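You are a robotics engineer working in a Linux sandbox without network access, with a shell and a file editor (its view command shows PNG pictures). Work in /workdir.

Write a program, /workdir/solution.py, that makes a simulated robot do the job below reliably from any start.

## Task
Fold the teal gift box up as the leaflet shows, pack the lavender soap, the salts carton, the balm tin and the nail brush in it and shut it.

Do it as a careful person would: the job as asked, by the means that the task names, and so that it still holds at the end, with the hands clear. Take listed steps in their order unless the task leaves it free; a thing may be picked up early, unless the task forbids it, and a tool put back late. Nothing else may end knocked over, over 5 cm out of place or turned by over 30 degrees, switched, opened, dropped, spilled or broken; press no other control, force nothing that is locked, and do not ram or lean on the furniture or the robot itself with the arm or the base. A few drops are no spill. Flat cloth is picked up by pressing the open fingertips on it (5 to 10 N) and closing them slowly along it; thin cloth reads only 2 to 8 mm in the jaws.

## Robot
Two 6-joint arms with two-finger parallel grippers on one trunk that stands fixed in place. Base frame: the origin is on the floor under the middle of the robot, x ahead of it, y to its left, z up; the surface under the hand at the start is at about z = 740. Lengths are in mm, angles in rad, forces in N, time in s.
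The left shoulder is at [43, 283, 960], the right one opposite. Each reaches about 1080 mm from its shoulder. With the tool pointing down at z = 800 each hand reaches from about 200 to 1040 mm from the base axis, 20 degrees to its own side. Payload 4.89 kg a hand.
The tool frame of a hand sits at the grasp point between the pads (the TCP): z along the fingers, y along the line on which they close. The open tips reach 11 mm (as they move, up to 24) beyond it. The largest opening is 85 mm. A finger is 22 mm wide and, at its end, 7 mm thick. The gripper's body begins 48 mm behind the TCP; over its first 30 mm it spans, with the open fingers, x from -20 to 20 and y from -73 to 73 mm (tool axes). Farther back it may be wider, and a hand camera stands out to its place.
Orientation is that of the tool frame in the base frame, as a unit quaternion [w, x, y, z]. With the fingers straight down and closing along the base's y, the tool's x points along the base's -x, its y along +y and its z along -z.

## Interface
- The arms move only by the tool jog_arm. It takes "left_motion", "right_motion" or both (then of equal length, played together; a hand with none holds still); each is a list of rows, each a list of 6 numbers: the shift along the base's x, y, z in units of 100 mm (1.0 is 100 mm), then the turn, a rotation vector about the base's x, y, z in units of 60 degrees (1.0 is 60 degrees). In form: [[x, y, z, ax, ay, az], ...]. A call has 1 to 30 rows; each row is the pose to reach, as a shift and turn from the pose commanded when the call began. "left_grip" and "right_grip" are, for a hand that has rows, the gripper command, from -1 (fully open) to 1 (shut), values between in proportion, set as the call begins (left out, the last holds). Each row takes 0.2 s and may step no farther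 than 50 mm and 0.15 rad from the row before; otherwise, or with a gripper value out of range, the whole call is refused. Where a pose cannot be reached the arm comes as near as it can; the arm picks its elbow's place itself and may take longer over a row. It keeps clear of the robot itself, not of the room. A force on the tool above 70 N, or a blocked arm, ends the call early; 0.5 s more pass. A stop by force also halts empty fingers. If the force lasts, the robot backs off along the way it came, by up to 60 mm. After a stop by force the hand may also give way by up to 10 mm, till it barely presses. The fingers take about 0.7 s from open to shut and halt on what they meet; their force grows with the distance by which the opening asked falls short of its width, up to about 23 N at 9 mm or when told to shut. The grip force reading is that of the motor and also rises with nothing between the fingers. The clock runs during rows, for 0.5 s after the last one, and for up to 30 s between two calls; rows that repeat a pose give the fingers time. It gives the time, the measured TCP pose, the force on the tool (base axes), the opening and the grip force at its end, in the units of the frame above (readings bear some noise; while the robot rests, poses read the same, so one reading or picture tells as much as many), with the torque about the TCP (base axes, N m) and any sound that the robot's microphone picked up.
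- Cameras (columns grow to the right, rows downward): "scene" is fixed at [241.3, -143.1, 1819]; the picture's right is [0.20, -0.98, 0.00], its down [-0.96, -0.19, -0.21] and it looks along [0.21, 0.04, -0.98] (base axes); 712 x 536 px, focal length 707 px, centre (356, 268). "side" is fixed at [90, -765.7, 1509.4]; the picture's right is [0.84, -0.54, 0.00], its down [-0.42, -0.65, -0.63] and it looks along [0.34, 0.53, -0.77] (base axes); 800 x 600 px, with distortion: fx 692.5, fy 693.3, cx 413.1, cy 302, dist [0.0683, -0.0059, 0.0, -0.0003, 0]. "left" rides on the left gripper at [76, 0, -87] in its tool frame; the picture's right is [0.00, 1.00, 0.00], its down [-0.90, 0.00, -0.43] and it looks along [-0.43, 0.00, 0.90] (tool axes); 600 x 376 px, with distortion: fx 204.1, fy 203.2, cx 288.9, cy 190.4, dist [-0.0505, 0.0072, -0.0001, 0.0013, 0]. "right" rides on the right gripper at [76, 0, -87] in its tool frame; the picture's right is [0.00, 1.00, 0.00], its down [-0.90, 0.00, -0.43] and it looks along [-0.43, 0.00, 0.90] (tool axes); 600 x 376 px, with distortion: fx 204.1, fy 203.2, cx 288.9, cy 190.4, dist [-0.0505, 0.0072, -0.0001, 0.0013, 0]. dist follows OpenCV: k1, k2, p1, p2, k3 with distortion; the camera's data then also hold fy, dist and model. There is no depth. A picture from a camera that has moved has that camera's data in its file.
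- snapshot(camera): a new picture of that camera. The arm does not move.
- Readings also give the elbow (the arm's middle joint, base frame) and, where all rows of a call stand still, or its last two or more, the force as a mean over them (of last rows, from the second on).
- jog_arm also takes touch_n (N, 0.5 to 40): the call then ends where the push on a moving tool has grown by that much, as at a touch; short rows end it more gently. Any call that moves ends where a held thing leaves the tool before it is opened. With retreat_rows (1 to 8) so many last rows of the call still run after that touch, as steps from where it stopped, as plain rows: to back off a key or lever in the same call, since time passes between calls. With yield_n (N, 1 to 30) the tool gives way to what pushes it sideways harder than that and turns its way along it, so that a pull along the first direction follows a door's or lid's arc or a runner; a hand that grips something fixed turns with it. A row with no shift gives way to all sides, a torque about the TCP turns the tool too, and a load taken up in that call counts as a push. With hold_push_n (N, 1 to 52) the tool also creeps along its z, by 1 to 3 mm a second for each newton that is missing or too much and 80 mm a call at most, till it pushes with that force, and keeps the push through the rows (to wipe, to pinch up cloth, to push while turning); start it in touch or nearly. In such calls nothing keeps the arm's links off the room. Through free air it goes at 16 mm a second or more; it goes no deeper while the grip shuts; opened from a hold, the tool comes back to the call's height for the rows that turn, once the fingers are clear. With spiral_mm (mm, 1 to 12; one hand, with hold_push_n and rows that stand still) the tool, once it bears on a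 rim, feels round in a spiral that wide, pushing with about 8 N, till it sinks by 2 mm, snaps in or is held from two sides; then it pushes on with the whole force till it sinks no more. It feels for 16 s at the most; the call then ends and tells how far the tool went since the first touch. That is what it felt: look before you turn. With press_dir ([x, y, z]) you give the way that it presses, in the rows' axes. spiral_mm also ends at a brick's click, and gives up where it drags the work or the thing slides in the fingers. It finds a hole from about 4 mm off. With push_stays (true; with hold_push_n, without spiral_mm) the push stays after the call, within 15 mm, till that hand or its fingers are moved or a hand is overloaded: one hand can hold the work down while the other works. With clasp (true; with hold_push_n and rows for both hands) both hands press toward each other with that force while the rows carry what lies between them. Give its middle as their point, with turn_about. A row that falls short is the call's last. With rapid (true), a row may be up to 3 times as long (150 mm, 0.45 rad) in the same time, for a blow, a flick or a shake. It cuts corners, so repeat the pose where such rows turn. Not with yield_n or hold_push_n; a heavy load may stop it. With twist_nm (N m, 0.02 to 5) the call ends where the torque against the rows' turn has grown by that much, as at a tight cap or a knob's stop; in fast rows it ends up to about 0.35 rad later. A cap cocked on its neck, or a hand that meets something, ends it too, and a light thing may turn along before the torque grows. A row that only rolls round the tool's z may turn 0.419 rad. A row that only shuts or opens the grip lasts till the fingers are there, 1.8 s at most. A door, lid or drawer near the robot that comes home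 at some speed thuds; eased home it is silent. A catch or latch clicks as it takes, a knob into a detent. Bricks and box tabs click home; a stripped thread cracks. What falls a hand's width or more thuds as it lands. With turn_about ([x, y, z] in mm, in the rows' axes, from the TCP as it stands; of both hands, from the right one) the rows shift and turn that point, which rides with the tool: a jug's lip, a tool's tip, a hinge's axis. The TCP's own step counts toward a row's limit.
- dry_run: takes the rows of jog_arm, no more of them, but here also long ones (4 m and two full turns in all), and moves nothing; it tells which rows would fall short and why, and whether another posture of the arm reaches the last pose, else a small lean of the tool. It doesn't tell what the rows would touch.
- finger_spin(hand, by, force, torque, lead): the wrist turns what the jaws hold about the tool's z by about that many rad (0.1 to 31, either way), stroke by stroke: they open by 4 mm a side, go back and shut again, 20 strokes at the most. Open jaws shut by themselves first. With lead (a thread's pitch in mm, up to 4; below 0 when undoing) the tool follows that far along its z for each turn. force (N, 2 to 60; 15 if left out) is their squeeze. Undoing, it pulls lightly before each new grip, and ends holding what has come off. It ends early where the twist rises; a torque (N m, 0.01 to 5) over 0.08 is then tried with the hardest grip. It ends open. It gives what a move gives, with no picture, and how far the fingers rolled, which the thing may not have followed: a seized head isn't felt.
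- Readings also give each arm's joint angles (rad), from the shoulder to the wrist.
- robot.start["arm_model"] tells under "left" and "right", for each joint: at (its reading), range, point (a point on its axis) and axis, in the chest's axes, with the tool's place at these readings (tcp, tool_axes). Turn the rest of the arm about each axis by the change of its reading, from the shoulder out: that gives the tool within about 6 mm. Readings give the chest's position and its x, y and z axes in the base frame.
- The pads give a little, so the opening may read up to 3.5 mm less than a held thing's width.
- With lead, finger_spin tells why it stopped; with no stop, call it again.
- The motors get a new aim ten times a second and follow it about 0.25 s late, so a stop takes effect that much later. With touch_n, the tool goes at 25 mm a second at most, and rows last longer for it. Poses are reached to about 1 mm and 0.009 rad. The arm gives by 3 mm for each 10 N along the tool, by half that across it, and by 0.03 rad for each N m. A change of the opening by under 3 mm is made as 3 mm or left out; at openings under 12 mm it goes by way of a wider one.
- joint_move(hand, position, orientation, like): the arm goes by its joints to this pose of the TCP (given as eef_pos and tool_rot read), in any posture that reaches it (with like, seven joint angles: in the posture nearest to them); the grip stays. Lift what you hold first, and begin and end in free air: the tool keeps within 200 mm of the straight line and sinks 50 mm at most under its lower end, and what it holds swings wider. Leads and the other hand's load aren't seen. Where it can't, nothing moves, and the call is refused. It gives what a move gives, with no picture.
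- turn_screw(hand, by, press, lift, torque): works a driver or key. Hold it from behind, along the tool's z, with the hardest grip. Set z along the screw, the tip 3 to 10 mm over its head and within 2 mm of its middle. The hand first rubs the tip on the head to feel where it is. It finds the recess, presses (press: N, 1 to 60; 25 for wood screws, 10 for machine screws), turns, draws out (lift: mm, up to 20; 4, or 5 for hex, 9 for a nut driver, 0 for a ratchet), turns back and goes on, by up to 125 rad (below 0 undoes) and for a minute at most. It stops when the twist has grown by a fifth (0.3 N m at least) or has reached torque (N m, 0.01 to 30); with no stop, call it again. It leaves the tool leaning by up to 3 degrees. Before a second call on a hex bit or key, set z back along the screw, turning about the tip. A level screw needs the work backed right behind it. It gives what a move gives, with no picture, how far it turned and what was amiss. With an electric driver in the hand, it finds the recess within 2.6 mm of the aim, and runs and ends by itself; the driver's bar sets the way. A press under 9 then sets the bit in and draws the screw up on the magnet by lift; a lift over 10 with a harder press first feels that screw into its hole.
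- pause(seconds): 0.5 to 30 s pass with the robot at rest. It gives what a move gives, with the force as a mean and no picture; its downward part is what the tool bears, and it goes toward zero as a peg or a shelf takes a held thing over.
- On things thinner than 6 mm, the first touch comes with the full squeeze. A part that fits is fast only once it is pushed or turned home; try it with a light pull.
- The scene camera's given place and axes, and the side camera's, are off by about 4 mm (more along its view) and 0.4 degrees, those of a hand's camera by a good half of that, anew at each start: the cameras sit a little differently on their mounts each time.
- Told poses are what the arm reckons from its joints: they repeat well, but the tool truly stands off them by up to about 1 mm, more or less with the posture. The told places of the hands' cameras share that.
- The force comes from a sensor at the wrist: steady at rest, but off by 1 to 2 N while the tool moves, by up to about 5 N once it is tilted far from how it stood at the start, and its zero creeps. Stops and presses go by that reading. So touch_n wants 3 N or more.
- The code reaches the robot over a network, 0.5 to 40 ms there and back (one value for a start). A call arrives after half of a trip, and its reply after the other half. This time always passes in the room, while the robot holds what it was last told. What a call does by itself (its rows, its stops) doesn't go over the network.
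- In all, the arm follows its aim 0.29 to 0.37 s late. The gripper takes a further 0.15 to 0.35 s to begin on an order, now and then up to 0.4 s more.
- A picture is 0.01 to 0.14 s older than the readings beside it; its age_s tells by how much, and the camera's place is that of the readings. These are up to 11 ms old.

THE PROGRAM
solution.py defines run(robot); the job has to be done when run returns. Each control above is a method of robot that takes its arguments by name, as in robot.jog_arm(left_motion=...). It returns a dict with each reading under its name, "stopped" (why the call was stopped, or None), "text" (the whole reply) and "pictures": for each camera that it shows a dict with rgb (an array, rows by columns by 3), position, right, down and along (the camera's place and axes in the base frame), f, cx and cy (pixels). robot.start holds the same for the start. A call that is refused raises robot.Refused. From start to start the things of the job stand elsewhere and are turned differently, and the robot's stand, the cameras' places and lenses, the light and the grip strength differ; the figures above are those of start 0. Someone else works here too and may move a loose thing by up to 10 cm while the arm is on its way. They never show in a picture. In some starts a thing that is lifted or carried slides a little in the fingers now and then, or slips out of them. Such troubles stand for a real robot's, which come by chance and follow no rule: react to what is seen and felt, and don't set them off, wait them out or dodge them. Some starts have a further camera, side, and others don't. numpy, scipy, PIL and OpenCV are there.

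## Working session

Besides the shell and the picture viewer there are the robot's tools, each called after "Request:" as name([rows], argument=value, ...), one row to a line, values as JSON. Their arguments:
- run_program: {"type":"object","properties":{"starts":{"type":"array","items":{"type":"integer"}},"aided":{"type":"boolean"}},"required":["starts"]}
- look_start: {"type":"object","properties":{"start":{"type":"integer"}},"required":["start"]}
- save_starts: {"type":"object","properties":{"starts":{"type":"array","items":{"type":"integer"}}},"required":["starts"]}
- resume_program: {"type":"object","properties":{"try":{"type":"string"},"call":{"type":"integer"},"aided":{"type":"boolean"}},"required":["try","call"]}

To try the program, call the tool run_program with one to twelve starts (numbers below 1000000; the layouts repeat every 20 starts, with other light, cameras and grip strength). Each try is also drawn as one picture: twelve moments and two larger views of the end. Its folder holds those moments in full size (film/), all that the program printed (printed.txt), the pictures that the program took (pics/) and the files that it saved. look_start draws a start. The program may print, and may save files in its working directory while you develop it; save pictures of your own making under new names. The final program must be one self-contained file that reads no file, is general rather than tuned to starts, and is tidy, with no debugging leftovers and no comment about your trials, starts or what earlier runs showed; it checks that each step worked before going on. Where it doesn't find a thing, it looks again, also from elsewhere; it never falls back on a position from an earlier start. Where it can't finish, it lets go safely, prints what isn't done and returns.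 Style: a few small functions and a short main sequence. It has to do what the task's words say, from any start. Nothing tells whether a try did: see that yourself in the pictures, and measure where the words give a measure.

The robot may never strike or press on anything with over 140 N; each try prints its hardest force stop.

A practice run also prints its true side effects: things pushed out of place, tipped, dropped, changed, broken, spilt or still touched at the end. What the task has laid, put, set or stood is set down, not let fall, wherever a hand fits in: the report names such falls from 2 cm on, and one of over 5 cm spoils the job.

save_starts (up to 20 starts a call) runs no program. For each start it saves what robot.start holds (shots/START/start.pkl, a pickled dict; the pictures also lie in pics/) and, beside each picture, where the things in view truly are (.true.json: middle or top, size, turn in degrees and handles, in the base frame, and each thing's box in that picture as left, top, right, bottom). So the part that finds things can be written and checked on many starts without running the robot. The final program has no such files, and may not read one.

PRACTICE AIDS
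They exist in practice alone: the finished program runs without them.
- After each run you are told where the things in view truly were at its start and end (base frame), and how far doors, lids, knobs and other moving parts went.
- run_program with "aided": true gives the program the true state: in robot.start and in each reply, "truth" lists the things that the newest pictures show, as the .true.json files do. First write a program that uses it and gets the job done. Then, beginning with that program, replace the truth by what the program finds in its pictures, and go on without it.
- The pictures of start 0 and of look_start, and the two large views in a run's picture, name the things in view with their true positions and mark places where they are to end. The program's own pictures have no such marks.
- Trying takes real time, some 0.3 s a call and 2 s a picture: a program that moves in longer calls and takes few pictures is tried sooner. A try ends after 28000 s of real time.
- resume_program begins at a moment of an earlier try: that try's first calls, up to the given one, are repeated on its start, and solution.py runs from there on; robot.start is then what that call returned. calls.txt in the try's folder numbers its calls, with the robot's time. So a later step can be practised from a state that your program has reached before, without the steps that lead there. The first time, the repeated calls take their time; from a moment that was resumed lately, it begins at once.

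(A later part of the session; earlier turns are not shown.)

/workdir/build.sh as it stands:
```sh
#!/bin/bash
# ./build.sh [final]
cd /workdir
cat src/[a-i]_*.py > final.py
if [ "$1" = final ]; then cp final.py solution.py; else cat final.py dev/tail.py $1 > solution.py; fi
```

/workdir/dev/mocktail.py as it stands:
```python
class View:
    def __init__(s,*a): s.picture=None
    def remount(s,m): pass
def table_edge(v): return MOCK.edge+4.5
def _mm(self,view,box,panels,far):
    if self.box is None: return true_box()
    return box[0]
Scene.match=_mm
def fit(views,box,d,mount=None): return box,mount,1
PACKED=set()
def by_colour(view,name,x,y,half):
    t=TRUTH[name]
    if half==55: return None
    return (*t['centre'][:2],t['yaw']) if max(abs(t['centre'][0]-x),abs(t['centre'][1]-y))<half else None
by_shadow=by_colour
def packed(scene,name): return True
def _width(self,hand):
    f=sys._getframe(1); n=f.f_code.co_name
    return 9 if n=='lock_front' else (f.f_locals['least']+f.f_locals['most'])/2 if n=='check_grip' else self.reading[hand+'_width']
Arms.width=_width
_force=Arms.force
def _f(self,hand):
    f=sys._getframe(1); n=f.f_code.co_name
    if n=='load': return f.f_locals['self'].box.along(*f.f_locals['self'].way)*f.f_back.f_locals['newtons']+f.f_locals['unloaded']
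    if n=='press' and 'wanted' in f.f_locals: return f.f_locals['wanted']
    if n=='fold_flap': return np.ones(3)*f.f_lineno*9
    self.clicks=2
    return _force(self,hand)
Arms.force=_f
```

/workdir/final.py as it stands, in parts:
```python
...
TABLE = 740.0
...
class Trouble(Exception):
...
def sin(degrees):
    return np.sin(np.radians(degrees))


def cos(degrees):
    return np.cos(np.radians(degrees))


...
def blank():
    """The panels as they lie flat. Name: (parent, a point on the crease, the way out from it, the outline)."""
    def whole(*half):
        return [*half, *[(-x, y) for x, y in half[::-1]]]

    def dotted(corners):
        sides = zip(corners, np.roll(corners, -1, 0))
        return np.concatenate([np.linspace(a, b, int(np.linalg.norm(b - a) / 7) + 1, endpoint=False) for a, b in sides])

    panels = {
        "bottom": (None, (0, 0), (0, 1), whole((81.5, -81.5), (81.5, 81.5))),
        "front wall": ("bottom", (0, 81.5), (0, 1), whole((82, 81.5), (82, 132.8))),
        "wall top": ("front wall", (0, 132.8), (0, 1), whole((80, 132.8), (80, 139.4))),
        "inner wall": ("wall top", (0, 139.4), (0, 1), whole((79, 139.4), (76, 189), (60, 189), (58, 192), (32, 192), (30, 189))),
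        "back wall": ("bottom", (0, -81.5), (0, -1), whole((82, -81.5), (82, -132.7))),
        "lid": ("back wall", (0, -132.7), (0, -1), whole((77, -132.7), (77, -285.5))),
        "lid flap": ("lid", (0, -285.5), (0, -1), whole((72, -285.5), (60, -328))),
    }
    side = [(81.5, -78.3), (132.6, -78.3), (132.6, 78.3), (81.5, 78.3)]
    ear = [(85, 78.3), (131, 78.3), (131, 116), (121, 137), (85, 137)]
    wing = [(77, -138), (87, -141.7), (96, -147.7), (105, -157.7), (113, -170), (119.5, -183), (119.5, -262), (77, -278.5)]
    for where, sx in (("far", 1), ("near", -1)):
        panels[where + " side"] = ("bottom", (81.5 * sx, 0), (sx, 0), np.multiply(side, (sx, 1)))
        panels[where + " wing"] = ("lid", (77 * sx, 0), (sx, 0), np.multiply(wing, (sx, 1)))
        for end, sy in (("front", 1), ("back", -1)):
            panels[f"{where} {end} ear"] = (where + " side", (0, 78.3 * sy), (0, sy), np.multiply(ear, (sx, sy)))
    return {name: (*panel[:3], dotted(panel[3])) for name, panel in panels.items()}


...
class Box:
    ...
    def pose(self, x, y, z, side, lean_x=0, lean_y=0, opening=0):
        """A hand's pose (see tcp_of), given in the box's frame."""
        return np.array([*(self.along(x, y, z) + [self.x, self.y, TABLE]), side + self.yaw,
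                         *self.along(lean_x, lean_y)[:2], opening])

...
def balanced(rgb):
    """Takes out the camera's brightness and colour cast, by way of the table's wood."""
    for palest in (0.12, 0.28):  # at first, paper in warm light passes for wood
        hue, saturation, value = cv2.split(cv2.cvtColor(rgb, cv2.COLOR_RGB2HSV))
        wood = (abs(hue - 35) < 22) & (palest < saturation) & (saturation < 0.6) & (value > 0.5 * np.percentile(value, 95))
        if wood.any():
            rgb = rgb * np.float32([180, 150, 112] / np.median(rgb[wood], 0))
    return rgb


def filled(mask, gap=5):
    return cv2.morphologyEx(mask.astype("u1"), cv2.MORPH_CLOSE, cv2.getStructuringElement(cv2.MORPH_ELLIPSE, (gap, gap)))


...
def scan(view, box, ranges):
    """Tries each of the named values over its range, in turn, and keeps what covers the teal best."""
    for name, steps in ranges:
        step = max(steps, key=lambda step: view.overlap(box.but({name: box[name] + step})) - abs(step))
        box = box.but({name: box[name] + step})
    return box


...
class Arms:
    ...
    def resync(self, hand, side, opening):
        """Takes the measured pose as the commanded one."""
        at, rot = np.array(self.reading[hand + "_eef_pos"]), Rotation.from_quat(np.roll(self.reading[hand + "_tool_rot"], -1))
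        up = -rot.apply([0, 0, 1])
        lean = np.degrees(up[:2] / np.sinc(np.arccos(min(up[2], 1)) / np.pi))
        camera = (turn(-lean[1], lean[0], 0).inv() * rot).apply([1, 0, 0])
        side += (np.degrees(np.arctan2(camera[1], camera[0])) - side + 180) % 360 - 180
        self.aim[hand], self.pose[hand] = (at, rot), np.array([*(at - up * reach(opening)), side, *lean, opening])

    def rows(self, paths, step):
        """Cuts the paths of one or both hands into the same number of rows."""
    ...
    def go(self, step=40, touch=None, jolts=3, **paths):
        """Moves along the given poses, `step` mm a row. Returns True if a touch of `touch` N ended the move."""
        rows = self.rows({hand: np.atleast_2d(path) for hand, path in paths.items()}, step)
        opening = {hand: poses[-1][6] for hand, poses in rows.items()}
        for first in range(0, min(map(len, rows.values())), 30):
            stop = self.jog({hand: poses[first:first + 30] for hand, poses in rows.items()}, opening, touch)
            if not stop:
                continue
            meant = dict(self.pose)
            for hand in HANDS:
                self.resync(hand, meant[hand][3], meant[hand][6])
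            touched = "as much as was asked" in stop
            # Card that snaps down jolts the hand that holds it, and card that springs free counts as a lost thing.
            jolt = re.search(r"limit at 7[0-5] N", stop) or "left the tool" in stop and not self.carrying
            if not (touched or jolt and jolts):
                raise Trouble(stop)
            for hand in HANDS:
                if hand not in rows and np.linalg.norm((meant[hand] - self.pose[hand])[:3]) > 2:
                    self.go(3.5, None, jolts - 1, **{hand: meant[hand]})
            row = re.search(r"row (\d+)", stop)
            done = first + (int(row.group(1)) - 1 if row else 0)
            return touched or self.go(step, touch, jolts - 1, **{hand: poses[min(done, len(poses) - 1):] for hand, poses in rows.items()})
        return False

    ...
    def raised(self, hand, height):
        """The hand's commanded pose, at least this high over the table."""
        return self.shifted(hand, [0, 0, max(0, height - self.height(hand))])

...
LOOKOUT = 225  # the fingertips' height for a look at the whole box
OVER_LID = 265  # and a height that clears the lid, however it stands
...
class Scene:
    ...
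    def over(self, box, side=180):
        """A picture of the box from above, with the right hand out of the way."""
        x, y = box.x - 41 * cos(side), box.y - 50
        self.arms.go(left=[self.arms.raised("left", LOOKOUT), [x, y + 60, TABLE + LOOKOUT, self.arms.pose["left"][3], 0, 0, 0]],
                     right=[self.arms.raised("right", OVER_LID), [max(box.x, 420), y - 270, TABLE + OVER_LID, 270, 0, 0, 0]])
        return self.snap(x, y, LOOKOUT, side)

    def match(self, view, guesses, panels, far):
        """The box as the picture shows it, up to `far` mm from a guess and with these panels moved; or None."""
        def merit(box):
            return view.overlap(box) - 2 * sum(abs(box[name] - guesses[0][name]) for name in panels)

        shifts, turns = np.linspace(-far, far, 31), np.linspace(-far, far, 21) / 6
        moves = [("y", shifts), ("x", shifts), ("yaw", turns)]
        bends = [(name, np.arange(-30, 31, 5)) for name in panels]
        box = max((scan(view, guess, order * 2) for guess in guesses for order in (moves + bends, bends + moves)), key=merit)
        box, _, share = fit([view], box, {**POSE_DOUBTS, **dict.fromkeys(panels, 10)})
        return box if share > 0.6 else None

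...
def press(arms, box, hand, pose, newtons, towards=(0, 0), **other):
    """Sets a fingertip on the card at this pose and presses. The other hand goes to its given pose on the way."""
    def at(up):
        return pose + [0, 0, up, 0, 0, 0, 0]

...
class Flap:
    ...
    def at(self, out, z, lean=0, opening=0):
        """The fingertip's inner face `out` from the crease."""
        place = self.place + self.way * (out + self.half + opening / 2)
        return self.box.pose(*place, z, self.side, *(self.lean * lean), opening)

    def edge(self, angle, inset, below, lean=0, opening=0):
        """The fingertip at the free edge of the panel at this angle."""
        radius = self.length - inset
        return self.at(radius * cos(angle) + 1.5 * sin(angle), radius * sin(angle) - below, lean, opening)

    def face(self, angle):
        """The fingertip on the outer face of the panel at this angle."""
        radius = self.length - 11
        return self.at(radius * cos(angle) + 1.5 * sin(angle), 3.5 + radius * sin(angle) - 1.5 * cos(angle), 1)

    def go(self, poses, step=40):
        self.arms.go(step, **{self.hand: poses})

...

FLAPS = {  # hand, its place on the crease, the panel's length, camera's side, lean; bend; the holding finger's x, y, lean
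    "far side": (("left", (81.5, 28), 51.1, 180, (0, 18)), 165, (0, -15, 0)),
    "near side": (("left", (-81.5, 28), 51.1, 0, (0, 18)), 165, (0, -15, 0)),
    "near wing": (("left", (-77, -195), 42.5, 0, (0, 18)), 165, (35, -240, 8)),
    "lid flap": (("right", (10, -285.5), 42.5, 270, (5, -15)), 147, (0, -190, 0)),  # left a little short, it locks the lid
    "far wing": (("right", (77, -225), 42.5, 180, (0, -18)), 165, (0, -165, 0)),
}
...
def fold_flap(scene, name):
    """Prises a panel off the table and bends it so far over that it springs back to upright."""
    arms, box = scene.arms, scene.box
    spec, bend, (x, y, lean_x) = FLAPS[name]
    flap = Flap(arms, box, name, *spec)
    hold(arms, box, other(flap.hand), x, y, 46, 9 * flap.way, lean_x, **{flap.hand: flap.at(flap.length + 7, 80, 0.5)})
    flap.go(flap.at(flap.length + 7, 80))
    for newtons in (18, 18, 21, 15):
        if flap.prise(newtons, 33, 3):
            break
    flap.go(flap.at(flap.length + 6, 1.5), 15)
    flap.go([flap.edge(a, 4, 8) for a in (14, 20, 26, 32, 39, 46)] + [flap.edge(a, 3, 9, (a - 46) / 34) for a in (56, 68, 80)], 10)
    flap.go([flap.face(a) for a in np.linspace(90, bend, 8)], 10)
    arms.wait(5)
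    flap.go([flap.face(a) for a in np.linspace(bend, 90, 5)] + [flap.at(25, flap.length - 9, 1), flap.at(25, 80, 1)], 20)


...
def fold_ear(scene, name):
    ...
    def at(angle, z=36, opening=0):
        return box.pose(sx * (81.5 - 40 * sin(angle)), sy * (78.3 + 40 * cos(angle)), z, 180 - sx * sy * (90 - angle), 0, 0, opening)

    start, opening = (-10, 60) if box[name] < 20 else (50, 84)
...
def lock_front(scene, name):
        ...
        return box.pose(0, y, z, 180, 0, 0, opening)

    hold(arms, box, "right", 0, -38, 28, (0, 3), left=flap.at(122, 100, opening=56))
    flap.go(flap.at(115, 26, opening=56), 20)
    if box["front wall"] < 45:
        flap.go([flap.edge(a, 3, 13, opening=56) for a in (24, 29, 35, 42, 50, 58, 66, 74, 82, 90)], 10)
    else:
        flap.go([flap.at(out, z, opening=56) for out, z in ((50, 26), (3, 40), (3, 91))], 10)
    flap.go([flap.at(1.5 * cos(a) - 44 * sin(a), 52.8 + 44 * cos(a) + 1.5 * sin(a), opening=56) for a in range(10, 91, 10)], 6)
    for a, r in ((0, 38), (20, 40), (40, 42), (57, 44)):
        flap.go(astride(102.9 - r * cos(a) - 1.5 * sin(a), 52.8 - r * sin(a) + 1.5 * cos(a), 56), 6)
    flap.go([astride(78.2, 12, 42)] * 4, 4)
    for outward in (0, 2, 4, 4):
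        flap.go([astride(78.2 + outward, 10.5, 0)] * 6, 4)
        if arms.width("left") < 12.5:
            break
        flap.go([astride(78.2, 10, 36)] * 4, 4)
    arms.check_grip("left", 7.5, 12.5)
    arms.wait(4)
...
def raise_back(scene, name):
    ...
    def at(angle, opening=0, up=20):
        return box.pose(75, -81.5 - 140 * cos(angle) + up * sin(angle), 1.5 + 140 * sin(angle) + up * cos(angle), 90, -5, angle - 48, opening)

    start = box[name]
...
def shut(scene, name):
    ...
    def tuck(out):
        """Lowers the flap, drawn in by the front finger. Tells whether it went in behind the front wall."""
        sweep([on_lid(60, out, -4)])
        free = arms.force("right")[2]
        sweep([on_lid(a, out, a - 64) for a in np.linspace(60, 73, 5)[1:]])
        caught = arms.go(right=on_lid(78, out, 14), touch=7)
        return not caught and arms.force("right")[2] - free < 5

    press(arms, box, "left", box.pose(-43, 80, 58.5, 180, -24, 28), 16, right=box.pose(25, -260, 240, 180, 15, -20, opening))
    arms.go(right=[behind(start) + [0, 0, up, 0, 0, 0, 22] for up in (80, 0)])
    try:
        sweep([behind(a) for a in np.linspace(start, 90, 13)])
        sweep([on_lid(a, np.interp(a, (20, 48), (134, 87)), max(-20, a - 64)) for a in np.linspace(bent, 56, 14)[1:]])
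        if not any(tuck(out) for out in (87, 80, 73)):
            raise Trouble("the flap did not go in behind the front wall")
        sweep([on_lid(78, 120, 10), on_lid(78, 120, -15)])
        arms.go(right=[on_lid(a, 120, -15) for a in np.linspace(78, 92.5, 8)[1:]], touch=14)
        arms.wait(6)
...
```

```bash
cd /workdir && python3 - <<'E'
import glob
R=[
('''        "inner wall": ("wall top", (0, 139.4), (0, 1), whole((79, 139.4), (76, 189), (60, 189), (58, 192), (32, 192), (30, 189))),
''','''        "inner wall": ("wall top", (0, 139.4), (0, 1),
                       whole((79, 139.4), (76, 189), (60, 189), (58, 192), (32, 192), (30, 189))),
'''),
('''    wing = [(77, -138), (87, -141.7), (96, -147.7), (105, -157.7), (113, -170), (119.5, -183), (119.5, -262), (77, -278.5)]
''','''    wing = [(77, -138), (87, -141.7), (96, -147.7), (105, -157.7), (113, -170), (119.5, -183), (119.5, -262),
            (77, -278.5)]
'''),
('''        wood = (abs(hue - 35) < 22) & (palest < saturation) & (saturation < 0.6) & (value > 0.5 * np.percentile(value, 95))
''','''        lit = value > 0.5 * np.percentile(value, 95)
        wood = (abs(hue - 35) < 22) & (palest < saturation) & (saturation < 0.6) & lit
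'''),
('''    return cv2.morphologyEx(mask.astype("u1"), cv2.MORPH_CLOSE, cv2.getStructuringElement(cv2.MORPH_ELLIPSE, (gap, gap)))
''','''    disc = cv2.getStructuringElement(cv2.MORPH_ELLIPSE, (gap, gap))
    return cv2.morphologyEx(mask.astype("u1"), cv2.MORPH_CLOSE, disc)
'''),
('''        at, rot = np.array(self.reading[hand + "_eef_pos"]), Rotation.from_quat(np.roll(self.reading[hand + "_tool_rot"], -1))
''','''        at = np.array(self.reading[hand + "_eef_pos"])
        rot = Rotation.from_quat(np.roll(self.reading[hand + "_tool_rot"], -1))
'''),
('''            return touched or self.go(step, touch, jolts - 1, **{hand: poses[min(done, len(poses) - 1):] for hand, poses in rows.items()})
''','''            rest = {hand: poses[min(done, len(poses) - 1):] for hand, poses in rows.items()}
            return touched or self.go(step, touch, jolts - 1, **rest)
'''),
('''        x, y = box.x - 41 * cos(side), box.y - 50
        self.arms.go(left=[self.arms.raised("left", LOOKOUT), [x, y + 60, TABLE + LOOKOUT, self.arms.pose["left"][3], 0, 0, 0]],
                     right=[self.arms.raised("right", OVER_LID), [max(box.x, 420), y - 270, TABLE + OVER_LID, 270, 0, 0, 0]])
''','''        arms, x, y = self.arms, box.x - 41 * cos(side), box.y - 50
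        arms.go(left=[arms.raised("left", LOOKOUT), [x, y + 60, TABLE + LOOKOUT, arms.pose["left"][3], 0, 0, 0]],
                right=[arms.raised("right", OVER_LID), [max(box.x, 420), y - 270, TABLE + OVER_LID, 270, 0, 0, 0]])
'''),
('''        box = max((scan(view, guess, order * 2) for guess in guesses for order in (moves + bends, bends + moves)), key=merit)
''','''        orders = (moves + bends, bends + moves)
        box = max((scan(view, guess, order * 2) for guess in guesses for order in orders), key=merit)
'''),
('''FLAPS = {  # hand, its place on the crease, the panel's length, camera's side, lean; bend; the holding finger's x, y, lean
''','''# The hand, its place on the crease, the panel's length, the camera's side and the lean; how far to bend the panel;
# the holding finger's x, y and lean. The lid's flap is left a little short of upright: that locks the shut lid.
FLAPS = {
'''),
('''(0, -190, 0)),  # left a little short, it locks the lid
''','''(0, -190, 0)),
'''),
('''    flap.go([flap.edge(a, 4, 8) for a in (14, 20, 26, 32, 39, 46)] + [flap.edge(a, 3, 9, (a - 46) / 34) for a in (56, 68, 80)], 10)
''','''    flap.go([flap.edge(a, 4, 8) for a in (14, 20, 26, 32, 39, 46)]
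            + [flap.edge(a, 3, 9, (a - 46) / 34) for a in (56, 68, 80)], 10)
'''),
('''    flap.go([flap.face(a) for a in np.linspace(bend, 90, 5)] + [flap.at(25, flap.length - 9, 1), flap.at(25, 80, 1)], 20)
''','''    flap.go([flap.face(a) for a in np.linspace(bend, 90, 5)] + [flap.at(25, z, 1) for z in (flap.length - 9, 80)], 20)
'''),
('''        return box.pose(sx * (81.5 - 40 * sin(angle)), sy * (78.3 + 40 * cos(angle)), z, 180 - sx * sy * (90 - angle), 0, 0, opening)
''','''        place = sx * (81.5 - 40 * sin(angle)), sy * (78.3 + 40 * cos(angle))
        return box.pose(*place, z, 180 - sx * sy * (90 - angle), 0, 0, opening)
'''),
('''    flap.go([flap.at(1.5 * cos(a) - 44 * sin(a), 52.8 + 44 * cos(a) + 1.5 * sin(a), opening=56) for a in range(10, 91, 10)], 6)
''','''    flap.go([flap.at(1.5 * cos(a) - 44 * sin(a), 52.8 + 44 * cos(a) + 1.5 * sin(a), opening=56)
             for a in range(10, 91, 10)], 6)
'''),
('''        return box.pose(75, -81.5 - 140 * cos(angle) + up * sin(angle), 1.5 + 140 * sin(angle) + up * cos(angle), 90, -5, angle - 48, opening)
''','''        y, z = -81.5 - 140 * cos(angle) + up * sin(angle), 1.5 + 140 * sin(angle) + up * cos(angle)
        return box.pose(75, y, z, 90, -5, angle - 48, opening)
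'''),
('''    press(arms, box, "left", box.pose(-43, 80, 58.5, 180, -24, 28), 16, right=box.pose(25, -260, 240, 180, 15, -20, opening))
''','''    ready = box.pose(25, -260, 240, 180, 15, -20, opening)
    press(arms, box, "left", box.pose(-43, 80, 58.5, 180, -24, 28), 16, right=ready)  # on top of the front wall
'''),
]
for a,b in R:
    n=0
    for p in glob.glob('src/*.py'):
        s=open(p).read()
        if a in s: open(p,'w').write(s.replace(a,b)); n+=1
    assert n==1,a
E
./build.sh; awk 'length>120{print FILENAME": "FNR": "length": "$0}' final.py; wc -l final.py
export OMP_NUM_THREADS=1; (WARN=22 python3 dev/mock.py 0,10 > /tmp/m1.txt 2>&1 & WARN=22 python3 dev/mock.py 7,2 > /tmp/m2.txt 2>&1; wait; cat /tmp/m1.txt /tmp/m2.txt); diff <(cat /tmp/src_024/[a-i]_*.py) final.py | grep -c '^[<>]'; grep -n '#' final.py
```

```text
948 final.py
The box is folded, packed and shut.
--- start 0 edge 305 calls 269 time 559.8
  far side prise:606 #23 l-boat 13 w3
  far side prise:606 #23 l-gift 11 finger
The box is folded, packed and shut.
--- start 10 edge 205 calls 276 time 567.4
  far side prise:606 #23 l-boat 13 w3
  far side prise:606 #23 l-gift 11 finger
  near front ear press:534 #79 r-boat 21 body
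  near back ear press:534 #90 r-boat 21 body
The box is folded, packed and shut.
--- start 7 edge 255 calls 284 time 580.4
  far side prise:606 #23 l-boat 13 w3
  far side prise:606 #23 l-gift 11 finger
  lavender soap pack:815 #210 l-boat 8 body
  lavender soap pack:815 #210 l-gift 15 finger
The box is folded, packed and shut.
--- start 2 edge 355 calls 273 time 567.8
  far side prise:606 #23 l-boat 13 w3
  far side prise:606 #23 l-gift 11 finger
  lavender soap pack:815 #203 l-boat 16 body
55
36:# ---------------------------------------------------------------- the box
71:THINGS = {  # length, width and height; its place in the box: x, y and heading
116:# ---------------------------------------------------------------- seeing
120:    for palest in (0.12, 0.28):  # at first, paper in warm light passes for wood
143:        self.teal |= binary_erosion(binary_fill_holes(filled(self.teal, 19)), iterations=5)  # with what lies in the box
146:        self.clear = (u > 0.2) & (v < 0.16 + 0.5 * u) | (v < 0.03)  # not hidden by the shut fingers
257:    if name == "balm tin":  # upside down, it is a silver disc
312:# ---------------------------------------------------------------- moving
395:            # Card that snaps down jolts the hand that holds it, and card that springs free counts as a lost thing.
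434:# ---------------------------------------------------------------- looking
436:LOOKOUT = 225  # the fingertips' height for a look at the whole box
437:OVER_LID = 265  # and a height that clears the lid, however it stands
451:        arms.go(**{hand: arms.raised(hand, 335) for hand in HANDS})  # over the leaflets
505:        side = 0 if "near" in "".join(panels) else 180  # from across the box, or upright panels show only their edge
524:# ---------------------------------------------------------------- folding
579:        self.half = 11  # half the fingertip's thickness along the panel
621:# The hand, its place on the crease, the panel's length, the camera's side and the lean; how far to bend the panel;
622:# the holding finger's x, y and lean. The lid's flap is left a little short of upright: that locks the shut lid.
654:EARS = {  # the hand that turns it; the holding finger's x, y and lean
689:    flap.go([flap.at(80, 12), flap.at(120, 12)], 15)  # nudges aside whatever lies close to the edge
752:# ---------------------------------------------------------------- packing and shutting
820:    if box.inward(x, y)[1] > 170:  # low over the table, as far as the front wall
835:    bent = np.clip(0.8 * (slope - 37), 0, 55)  # after a first go, the lid's own crease stays bent
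865:    press(arms, box, "left", box.pose(-43, 80, 58.5, 180, -24, 28), 16, right=ready)  # on top of the front wall
877:        arms.go(12, right=arms.raised("right", OVER_LID))  # the lid may spring up, so the box is held meanwhile
880:# ---------------------------------------------------------------- the job
926:            # A thing may lie well in the box for all that, but one that fell there is set down anew.
```

```bash
cd /workdir && ./build.sh final && cmp solution.py final.py && cp solution.py /tmp/final_025.py && rm -rf /tmp/src_025 && cp -r src /tmp/src_025 && grep -c -i -E 'truth|pickle|open\(' solution.py; md5sum solution.py
```

```text
0
05093e369b996e534d8c2ec5314bfd67  solution.py
```

Request:
run_program(starts=[100,101,102,103,104,105,106,107,108,109,110,111])

```text
start 100: the program ran to its end; ended at 730 s after 320 calls; force stops 0; side effects: none; picture: runs/025_start100/film.png
truly, at the start (base frame, mm): teal gift box middle [458.0, -221.0, 741.0], turned 164.0 degrees; lavender soap middle [563.0, 76.0, 750.0], turned 14.0 degrees; teal gift box inside top [458.0, -222.0, 743.0], turned 164.0 degrees; salts carton middle [561.0, 228.0, 750.0], turned -148.0 degrees; balm tin middle [410.0, 77.0, 749.0], turned 114.0 degrees; nail brush middle [436.0, 153.0, 750.0], turned -154.0 degrees; teal gift box left side middle [561.0, -250.0, 741.0], turned to -0.0 degrees (shut 90.0, open 0.0); teal gift box left back ear middle [531.0, -353.0, 741.0], turned to 0.0 degrees (shut 90.0, open 0.0); teal gift box left front ear middle [591.0, -147.0, 741.0], turned to -0.0 degrees (shut 90.0, open 0.0); boat leaflet middle [751.0, -440.0, 873.0], turned 90.0 degrees; teal gift box back wall middle [428.0, -324.0, 741.0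], turned to -0.0 degrees (shut 90.0, open 0.0); teal gift box front wall middle [488.0, -117.0, 741.0], turned to -0.0 degrees (shut 90.0, open 0.0); teal gift box left lid wing middle [492.0, -452.0, 741.0], turned to 0.0 degrees (shut 90.0, open 0.0); teal gift box wall top middle [496.0, -90.0, 741.0], turned to -0.0 degrees (shut 90.0, open 0.0); gift box leaflet middle [756.0, 49.0, 873.0], turned -86.0 degrees; teal gift box inner wall middle [504.0, -62.0, 741.0], turned to -0.0 degrees (shut 90.0, open 0.0)
truly, at the end (base frame, mm): teal gift box middle [472.0, -125.0, 741.0], turned 179.0 degrees; lavender soap middle [502.0, -107.0, 753.0], turned -91.0 degrees; teal gift box inside top [472.0, -126.0, 743.0], turned 179.0 degrees; salts carton middle [437.0, -102.0, 753.0], turned 180.0 degrees; balm tin middle [502.0, -169.0, 753.0], turned 23.0 degrees; nail brush middle [438.0, -162.0, 753.0], turned 180.0 degrees; teal gift box lid middle [472.0, -132.0, 792.0], turned to 92.8 degrees (shut 90.0, open 0.0); teal gift box left lid wing middle [548.0, -130.0, 772.0], turned to 92.7 degrees (shut 90.0, open 0.0); teal gift box left back ear middle [524.0, -204.0, 767.0], turned to 89.5 degrees (shut 90.0, open 0.0); teal gift box back wall middle [471.0, -207.0, 767.0], turned to 87.6 degrees (shut 90.0, open 0.0); teal gift box left side middle [554.0, -126.0, 767.0], turned to 89.9 degrees (shut 90.0, open 0.0); teal gift box wall top middle [473.0, -46.0, 793.0], turned to 82.1 degrees (shut 90.0, open 0.0); teal gift box right back ear middle [418.0, -202.0, 767.0], turned to 89.4 degrees (shut 90.0, open 0.0); teal gift box right lid wing middle [396.0, -127.0, 772.0], turned to 93.2 degrees (shut 90.0, open 0.0); teal gift box lid flap middle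 [473.0, -54.0, 771.0], turned to 86.9 degrees (shut 90.0, open 0.0); teal gift box left front ear middle [526.0, -47.0, 767.0], turned to 89.6 degrees (shut 90.0, open 0.0)
truly, parts that move: teal gift box left side turns from 90 (shut) to 0 (open) degrees: -0 at the start, -0 to 155.5 on the way, 89.9 at the end; teal gift box left back ear turns from 90 (shut) to 0 (open) degrees: 0 at the start, -60.6 to 153.7 on the way, 89.5 at the end; teal gift box left front ear turns from 90 (shut) to 0 (open) degrees: -0 at the start, -60.7 to 154.1 on the way, 89.6 at the end; teal gift box back wall turns from 90 (shut) to 0 (open) degrees: -0 at the start, -1.3 to 87.6 on the way, 87.6 at the end; teal gift box front wall turns from 90 (shut) to 0 (open) degrees: -0 at the start, -0 to 90.5 on the way, 89.5 at the end; teal gift box left lid wing turns from 90 (shut) to 0 (open) degrees: 0 at the start, 0 to 158.6 on the way, 92.7 at the end; teal gift box wall top turns from 90 (shut) to 0 (open) degrees: -0 at the start, -0.1 to 98.2 on the way, 82.1 at the end; teal gift box inner wall turns from 90 (shut) to 0 (open) degrees: -0 at the start, -0.6 to 109.4 on the way, 97 at the end
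The box is folded, packed and shut.

start 101: the program ran to its end; ended at 1092 s after 463 calls; force stops 0; side effects: none; picture: runs/025_start101/film.png
truly, at the start (base frame, mm): teal gift box middle [392.0, -102.0, 741.0], turned 175.0 degrees; lavender soap middle [420.0, 197.0, 750.0], turned -19.0 degrees; teal gift box inside top [392.0, -103.0, 743.0], turned 175.0 degrees; salts carton middle [446.0, 331.0, 750.0], turned 118.0 degrees; balm tin middle [329.0, 225.0, 749.0], turned -59.0 degrees; nail brush middle [370.0, 321.0, 750.0], turned 85.0 degrees; gift box leaflet middle [637.0, 159.0, 873.0], turned -86.0 degrees; teal gift box left front ear middle [509.0, -4.0, 741.0], turned to -0.0 degrees (shut 90.0, open 0.0); teal gift box left side middle [499.0, -111.0, 741.0], turned to -0.0 degrees (shut 90.0, open 0.0); teal gift box wall top middle [405.0, 34.0, 741.0], turned to -0.0 degrees (shut 90.0, open 0.0); teal gift box front wall middle [402.0, 5.0, 741.0], turned to -0.0 degrees (shut 90.0, open 0.0); teal gift box inner wall middle [407.0, 62.0, 741.0], turned to -0.0 degrees (shut 90.0, open 0.0); teal gift box left back ear middle [489.0, -218.0, 741.0], turned to 0.0 degrees (shut 90.0, open 0.0); teal gift box right front ear middle [296.0, 15.0, 741.0], turned to -0.0 degrees (shut 90.0, open 0.0); teal gift box back wall middle [383.0, -209.0, 741.0], turned to -0.0 degrees (shut 90.0, open 0.0); upper deck middle [815.0, 150.0, 750.0], turned 90.0 degrees
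truly, at the end (base frame, mm): teal gift box middle [376.0, -123.0, 741.0], turned -178.0 degrees; lavender soap middle [404.0, -105.0, 753.0], turned -88.0 degrees; teal gift box inside top [376.0, -125.0, 743.0], turned -178.0 degrees; salts carton middle [342.0, -102.0, 753.0], turned -178.0 degrees; balm tin middle [407.0, -166.0, 753.0], turned -145.0 degrees; nail brush middle [345.0, -164.0, 753.0], turned -177.0 degrees; teal gift box lid flap middle [386.0, -370.0, 864.0], turned to 80.8 degrees (shut 90.0, open 0.0); teal gift box left lid wing middle [459.0, -304.0, 821.0], turned to 93.3 degrees (shut 90.0, open 0.0); teal gift box left back ear middle [432.0, -199.0, 767.0], turned to 89.4 degrees (shut 90.0, open 0.0); teal gift box left side middle [457.0, -120.0, 767.0], turned to 89.9 degrees (shut 90.0, open 0.0); teal gift box lid middle [384.0, -316.0, 803.0], turned to 13.4 degrees (shut 90.0, open 0.0); teal gift box wall top middle [372.0, -45.0, 793.0], turned to 82.5 degrees (shut 90.0, open 0.0); teal gift box right back ear middle [326.0, -204.0, 768.0], turned to 89.8 degrees (shut 90.0, open 0.0); teal gift box right lid wing middle [308.0, -311.0, 821.0], turned to 93.6 degrees (shut 90.0, open 0.0); teal gift box back wall middle [380.0, -229.0, 751.0], turned to 20.8 degrees (shut 90.0, open 0.0); teal gift box inner wall middle [373.0, -49.0, 768.0], turned to 96.6 degrees (shut 90.0, open 0.0)
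truly, parts that move: teal gift box left front ear turns from 90 (shut) to 0 (open) degrees: -0 at the start, -62.7 to 154 on the way, 89.6 at the end; teal gift box left side turns from 90 (shut) to 0 (open) degrees: -0 at the start, -0 to 156.1 on the way, 89.9 at the end; teal gift box wall top turns from 90 (shut) to 0 (open) degrees: -0 at the start, -0.1 to 98.2 on the way, 82.5 at the end; teal gift box front wall turns from 90 (shut) to 0 (open) degrees: -0 at the start, -0 to 90.6 on the way, 89.5 at the end; teal gift box inner wall turns from 90 (shut) to 0 (open) degrees: -0 at the start, -1.2 to 108.8 on the way, 96.6 at the end; teal gift box left back ear turns from 90 (shut) to 0 (open) degrees: 0 at the start, -62.6 to 153.7 on the way, 89.4 at the end; teal gift box right front ear turns from 90 (shut) to 0 (open) degrees: -0 at the start, -66.7 to 154.1 on the way, 89.6 at the end; teal gift box back wall turns from 90 (shut) to 0 (open) degrees: -0 at the start, -1.3 to 39.7 on the way, 20.8 at the end
The lid is not done yet: the lid caught on something.
The lid is not done yet: the picture does not show it in place.
The lid is not done yet: the picture does not show it in place.
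The lid is not done yet: the picture does not show it in place.
The lid is not done yet: the picture does not show it in place.
The lid is not done yet: the picture does not show it in place.
The lid is not done yet: the picture does not show it in place.
The lid is not done yet: the picture does not show it in place.
Stopped: the lid did not work out. Not done: lid.

start 102: the program ran to its end; ended at 762 s after 329 calls; force stops 0; side effects: none; picture: runs/025_start102/film.png
truly, at the start (base frame, mm): teal gift box middle [494.0, -26.0, 741.0], turned -167.0 degrees; lavender soap middle [628.0, 192.0, 750.0], turned 106.0 degrees; teal gift box inside top [494.0, -28.0, 743.0], turned -167.0 degrees; salts carton middle [543.0, 213.0, 750.0], turned -132.0 degrees; balm tin middle [437.0, 223.0, 749.0], turned 134.0 degrees; nail brush middle [520.0, 365.0, 750.0], turned -27.0 degrees; teal gift box left back ear middle [622.0, -106.0, 741.0], turned to 0.0 degrees (shut 90.0, open 0.0); teal gift box left side middle [598.0, -2.0, 741.0], turned to -0.0 degrees (shut 90.0, open 0.0); teal gift box back wall middle [518.0, -131.0, 741.0], turned to -0.0 degrees (shut 90.0, open 0.0); teal gift box left lid wing middle [637.0, -211.0, 741.0], turned to 0.0 degrees (shut 90.0, open 0.0); teal gift box lid middle [542.0, -230.0, 741.0], turned to 0.0 degrees (shut 90.0, open 0.0); teal gift box left front ear middle [574.0, 103.0, 741.0], turned to -0.0 degrees (shut 90.0, open 0.0); teal gift box right back ear middle [414.0, -155.0, 741.0], turned to 0.0 degrees (shut 90.0, open 0.0); gift box leaflet middle [807.0, 170.0, 873.0], turned -93.0 degrees; teal gift box front wall middle [469.0, 78.0, 741.0], turned to -0.0 degrees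 (shut 90.0, open 0.0); teal gift box right side middle [390.0, -51.0, 741.0], turned to -0.0 degrees (shut 90.0, open 0.0)
truly, at the end (base frame, mm): teal gift box middle [521.0, -125.0, 741.0], turned 179.0 degrees; lavender soap middle [553.0, -109.0, 753.0], turned 88.0 degrees; teal gift box inside top [521.0, -127.0, 743.0], turned 179.0 degrees; salts carton middle [488.0, -103.0, 753.0], turned 179.0 degrees; balm tin middle [552.0, -170.0, 753.0], turned 43.0 degrees; nail brush middle [488.0, -164.0, 753.0], turned -2.0 degrees; teal gift box lid middle [521.0, -133.0, 793.0], turned to 92.1 degrees (shut 90.0, open 0.0); teal gift box left lid wing middle [597.0, -131.0, 773.0], turned to 93.5 degrees (shut 90.0, open 0.0); teal gift box left back ear middle [573.0, -205.0, 767.0], turned to 89.4 degrees (shut 90.0, open 0.0); teal gift box back wall middle [520.0, -208.0, 767.0], turned to 87.5 degrees (shut 90.0, open 0.0); teal gift box left side middle [603.0, -127.0, 767.0], turned to 89.5 degrees (shut 90.0, open 0.0); teal gift box wall top middle [523.0, -47.0, 793.0], turned to 81.5 degrees (shut 90.0, open 0.0); teal gift box right back ear middle [466.0, -203.0, 767.0], turned to 89.4 degrees (shut 90.0, open 0.0); teal gift box right lid wing middle [445.0, -127.0, 773.0], turned to 92.5 degrees (shut 90.0, open 0.0); teal gift box lid flap middle [523.0, -55.0, 772.0], turned to 87.5 degrees (shut 90.0, open 0.0); teal gift box left front ear middle [576.0, -48.0, 767.0], turned to 89.6 degrees (shut 90.0, open 0.0)
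truly, parts that move: teal gift box left back ear turns from 90 (shut) to 0 (open) degrees: 0 at the start, -45.4 to 154 on the way, 89.4 at the end; teal gift box left side turns from 90 (shut) to 0 (open) degrees: -0 at the start, -0 to 151.2 on the way, 89.5 at the end; teal gift box back wall turns from 90 (shut) to 0 (open) degrees: -0 at the start, -1.3 to 87.5 on the way, 87.5 at the end; teal gift box left lid wing turns from 90 (shut) to 0 (open) degrees: 0 at the start, 0 to 159.8 on the way, 93.5 at the end; teal gift box lid turns from 90 (shut) to 0 (open) degrees: 0 at the start, -0.5 to 93.1 on the way, 92.1 at the end; teal gift box left front ear turns from 90 (shut) to 0 (open) degrees: -0 at the start, -45.4 to 153.3 on the way, 89.6 at the end; teal gift box right back ear turns from 90 (shut) to 0 (open) degrees: 0 at the start, -61.3 to 154.2 on the way, 89.4 at the end; teal gift box front wall turns from 90 (shut) to 0 (open) degrees: -0 at the start, -0 to 90.5 on the way, 89.5 at the end
The box is folded, packed and shut.

start 103: the program ran to its end; ended at 773 s after 341 calls; force stops 1, the hardest at 70 N; side effects: none; picture: runs/025_start103/film.png
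truly, at the start (base frame, mm): teal gift box middle [439.0, -42.0, 741.0], turned -167.0 degrees; lavender soap middle [397.0, 198.0, 750.0], turned 50.0 degrees; teal gift box inside top [440.0, -44.0, 743.0], turned -167.0 degrees; salts carton middle [599.0, 185.0, 750.0], turned 7.0 degrees; balm tin middle [499.0, 371.0, 749.0], turned -45.0 degrees; nail brush middle [492.0, 247.0, 750.0], turned -42.0 degrees; teal gift box left side middle [544.0, -17.0, 741.0], turned to -0.0 degrees (shut 90.0, open 0.0); teal gift box left back ear middle [568.0, -121.0, 741.0], turned to 0.0 degrees (shut 90.0, open 0.0); teal gift box left front ear middle [519.0, 87.0, 741.0], turned to -0.0 degrees (shut 90.0, open 0.0); teal gift box back wall middle [464.0, -147.0, 741.0], turned to -0.0 degrees (shut 90.0, open 0.0); gift box leaflet middle [760.0, 133.0, 873.0], turned -93.0 degrees; teal gift box front wall middle [414.0, 62.0, 741.0], turned to -0.0 degrees (shut 90.0, open 0.0); teal gift box left lid wing middle [582.0, -227.0, 741.0], turned to 0.0 degrees (shut 90.0, open 0.0); teal gift box wall top middle [408.0, 90.0, 741.0], turned to -0.0 degrees (shut 90.0, open 0.0); teal gift box lid middle [488.0, -246.0, 741.0], turned to 0.0 degrees (shut 90.0, open 0.0); teal gift box right side middle [335.0, -67.0, 741.0], turned to -0.0 degrees (shut 90.0, open 0.0)
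truly, at the end (base frame, mm): teal gift box middle [472.0, -128.0, 741.0], turned 179.0 degrees; lavender soap middle [502.0, -111.0, 753.0], turned -91.0 degrees; teal gift box inside top [472.0, -130.0, 743.0], turned 179.0 degrees; salts carton middle [438.0, -106.0, 753.0], turned -1.0 degrees; balm tin middle [502.0, -172.0, 753.0], turned -136.0 degrees; nail brush middle [439.0, -167.0, 753.0], turned -1.0 degrees; teal gift box lid middle [472.0, -135.0, 793.0], turned to 92.0 degrees (shut 90.0, open 0.0); teal gift box left lid wing middle [548.0, -133.0, 774.0], turned to 93.5 degrees (shut 90.0, open 0.0); teal gift box left back ear middle [524.0, -207.0, 767.0], turned to 89.4 degrees (shut 90.0, open 0.0); teal gift box back wall middle [471.0, -211.0, 767.0], turned to 87.5 degrees (shut 90.0, open 0.0); teal gift box left side middle [554.0, -129.0, 767.0], turned to 89.5 degrees (shut 90.0, open 0.0); teal gift box wall top middle [473.0, -50.0, 793.0], turned to 82.2 degrees (shut 90.0, open 0.0); teal gift box right back ear middle [418.0, -206.0, 767.0], turned to 89.4 degrees (shut 90.0, open 0.0); teal gift box right lid wing middle [396.0, -130.0, 774.0], turned to 94.2 degrees (shut 90.0, open 0.0); teal gift box lid flap middle [473.0, -58.0, 773.0], turned to 87.7 degrees (shut 90.0, open 0.0); teal gift box left front ear middle [526.0, -51.0, 767.0], turned to 89.6 degrees (shut 90.0, open 0.0)
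truly, parts that move: teal gift box left side turns from 90 (shut) to 0 (open) degrees: -0 at the start, -0 to 153.2 on the way, 89.5 at the end; teal gift box left back ear turns from 90 (shut) to 0 (open) degrees: 0 at the start, -52.7 to 153.8 on the way, 89.4 at the end; teal gift box left front ear turns from 90 (shut) to 0 (open) degrees: -0 at the start, -52.7 to 153.8 on the way, 89.6 at the end; teal gift box back wall turns from 90 (shut) to 0 (open) degrees: -0 at the start, -1.3 to 87.5 on the way, 87.5 at the end; teal gift box front wall turns from 90 (shut) to 0 (open) degrees: -0 at the start, -0 to 90.5 on the way, 89.5 at the end; teal gift box left lid wing turns from 90 (shut) to 0 (open) degrees: 0 at the start, 0 to 161.2 on the way, 93.5 at the end; teal gift box wall top turns from 90 (shut) to 0 (open) degrees: -0 at the start, -0.1 to 98.2 on the way, 82.2 at the end; teal gift box lid turns from 90 (shut) to 0 (open) degrees: 0 at the start, -0.2 to 92.3 on the way, 92 at the end
The lavender soap is not done yet: stopped in row 13 (left hand): the held thing left the tool; the commanded pose is now the measured one.
The box is folded, packed and shut.

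start 104: the program ran to its end; ended at 741 s after 328 calls; force stops 0; side effects: none; picture: runs/025_start104/film.png
truly, at the start (base frame, mm): teal gift box middle [448.0, -225.0, 741.0], turned -174.0 degrees; lavender soap middle [494.0, 271.0, 750.0], turned -120.0 degrees; teal gift box inside top [448.0, -226.0, 743.0], turned -174.0 degrees; salts carton middle [388.0, 111.0, 750.0], turned 76.0 degrees; balm tin middle [500.0, 126.0, 749.0], turned -60.0 degrees; nail brush middle [454.0, 193.0, 750.0], turned 8.0 degrees; teal gift box left side middle [554.0, -213.0, 741.0], turned to -0.0 degrees (shut 90.0, open 0.0); teal gift box left back ear middle [565.0, -319.0, 741.0], turned to 0.0 degrees (shut 90.0, open 0.0); teal gift box left front ear middle [542.0, -106.0, 741.0], turned to -0.0 degrees (shut 90.0, open 0.0); teal gift box back wall middle [459.0, -331.0, 741.0], turned to -0.0 degrees (shut 90.0, open 0.0); teal gift box front wall middle [436.0, -118.0, 741.0], turned to -0.0 degrees (shut 90.0, open 0.0); teal gift box wall top middle [433.0, -89.0, 741.0], turned to -0.0 degrees (shut 90.0, open 0.0); teal gift box right side middle [341.0, -236.0, 741.0], turned to -0.0 degrees (shut 90.0, open 0.0); teal gift box inner wall middle [430.0, -61.0, 741.0], turned to -0.0 degrees (shut 90.0, open 0.0); teal gift box right back ear middle [353.0, -342.0, 741.0], turned to 0.0 degrees (shut 90.0, open 0.0); teal gift box right front ear middle [330.0, -129.0, 741.0], turned to -0.0 degrees (shut 90.0, open 0.0)
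truly, at the end (base frame, mm): teal gift box middle [426.0, -127.0, 741.0], turned 179.0 degrees; lavender soap middle [456.0, -111.0, 753.0], turned 89.0 degrees; teal gift box inside top [426.0, -129.0, 743.0], turned 179.0 degrees; salts carton middle [393.0, -105.0, 753.0], turned 179.0 degrees; balm tin middle [457.0, -171.0, 753.0], turned -151.0 degrees; nail brush middle [393.0, -165.0, 753.0], turned -1.0 degrees; teal gift box lid middle [426.0, -134.0, 793.0], turned to 92.1 degrees (shut 90.0, open 0.0); teal gift box left lid wing middle [502.0, -132.0, 773.0], turned to 92.6 degrees (shut 90.0, open 0.0); teal gift box left back ear middle [478.0, -207.0, 767.0], turned to 89.4 degrees (shut 90.0, open 0.0); teal gift box back wall middle [425.0, -210.0, 767.0], turned to 87.5 degrees (shut 90.0, open 0.0); teal gift box left side middle [508.0, -128.0, 767.0], turned to 89.5 degrees (shut 90.0, open 0.0); teal gift box wall top middle [427.0, -49.0, 793.0], turned to 81.8 degrees (shut 90.0, open 0.0); teal gift box right back ear middle [372.0, -205.0, 767.0], turned to 89.4 degrees (shut 90.0, open 0.0); teal gift box right lid wing middle [350.0, -130.0, 773.0], turned to 92.1 degrees (shut 90.0, open 0.0); teal gift box lid flap middle [427.0, -57.0, 773.0], turned to 87.6 degrees (shut 90.0, open 0.0); teal gift box left front ear middle [480.0, -50.0, 767.0], turned to 89.6 degrees (shut 90.0, open 0.0)
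truly, parts that move: teal gift box left side turns from 90 (shut) to 0 (open) degrees: -0 at the start, -0 to 152.8 on the way, 89.5 at the end; teal gift box left back ear turns from 90 (shut) to 0 (open) degrees: 0 at the start, -51.5 to 153.7 on the way, 89.4 at the end; teal gift box left front ear turns from 90 (shut) to 0 (open) degrees: -0 at the start, -51.6 to 154.5 on the way, 89.6 at the end; teal gift box back wall turns from 90 (shut) to 0 (open) degrees: -0 at the start, -2.1 to 87.5 on the way, 87.5 at the end; teal gift box front wall turns from 90 (shut) to 0 (open) degrees: -0 at the start, -0 to 90.5 on the way, 89.5 at the end; teal gift box wall top turns from 90 (shut) to 0 (open) degrees: -0 at the start, -0.1 to 98.2 on the way, 81.8 at the end; teal gift box right side turns from 90 (shut) to 0 (open) degrees: -0 at the start, -0 to 156.4 on the way, 89.5 at the end; teal gift box inner wall turns from 90 (shut) to 0 (open) degrees: -0 at the start, -0.6 to 109.8 on the way, 97.3 at the end
The box is folded, packed and shut.

start 105: the program ran to its end; ended at 753 s after 321 calls; force stops 0; side effects: none; picture: runs/025_start105/film.png
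truly, at the start (base frame, mm): teal gift box middle [526.0, -197.0, 741.0], turned -170.0 degrees; lavender soap middle [622.0, 38.0, 750.0], turned -101.0 degrees; teal gift box inside top [526.0, -199.0, 743.0], turned -170.0 degrees; salts carton middle [510.0, 58.0, 750.0], turned 57.0 degrees; balm tin middle [464.0, 150.0, 749.0], turned -43.0 degrees; nail brush middle [601.0, 198.0, 750.0], turned 112.0 degrees; teal gift box left side middle [631.0, -178.0, 741.0], turned to -0.0 degrees (shut 90.0, open 0.0); teal gift box left back ear middle [650.0, -283.0, 741.0], turned to 0.0 degrees (shut 90.0, open 0.0); teal gift box back wall middle [545.0, -303.0, 741.0], turned to -0.0 degrees (shut 90.0, open 0.0); gift box leaflet middle [815.0, -43.0, 873.0], turned -89.0 degrees; teal gift box left front ear middle [612.0, -73.0, 741.0], turned to -0.0 degrees (shut 90.0, open 0.0); teal gift box left lid wing middle [659.0, -389.0, 741.0], turned to 0.0 degrees (shut 90.0, open 0.0); teal gift box front wall middle [507.0, -92.0, 741.0], turned to -0.0 degrees (shut 90.0, open 0.0); teal gift box lid middle [563.0, -403.0, 741.0], turned to 0.0 degrees (shut 90.0, open 0.0); teal gift box right side middle [420.0, -216.0, 741.0], turned to -0.0 degrees (shut 90.0, open 0.0); teal gift box right back ear middle [439.0, -321.0, 741.0], turned to 0.0 degrees (shut 90.0, open 0.0)
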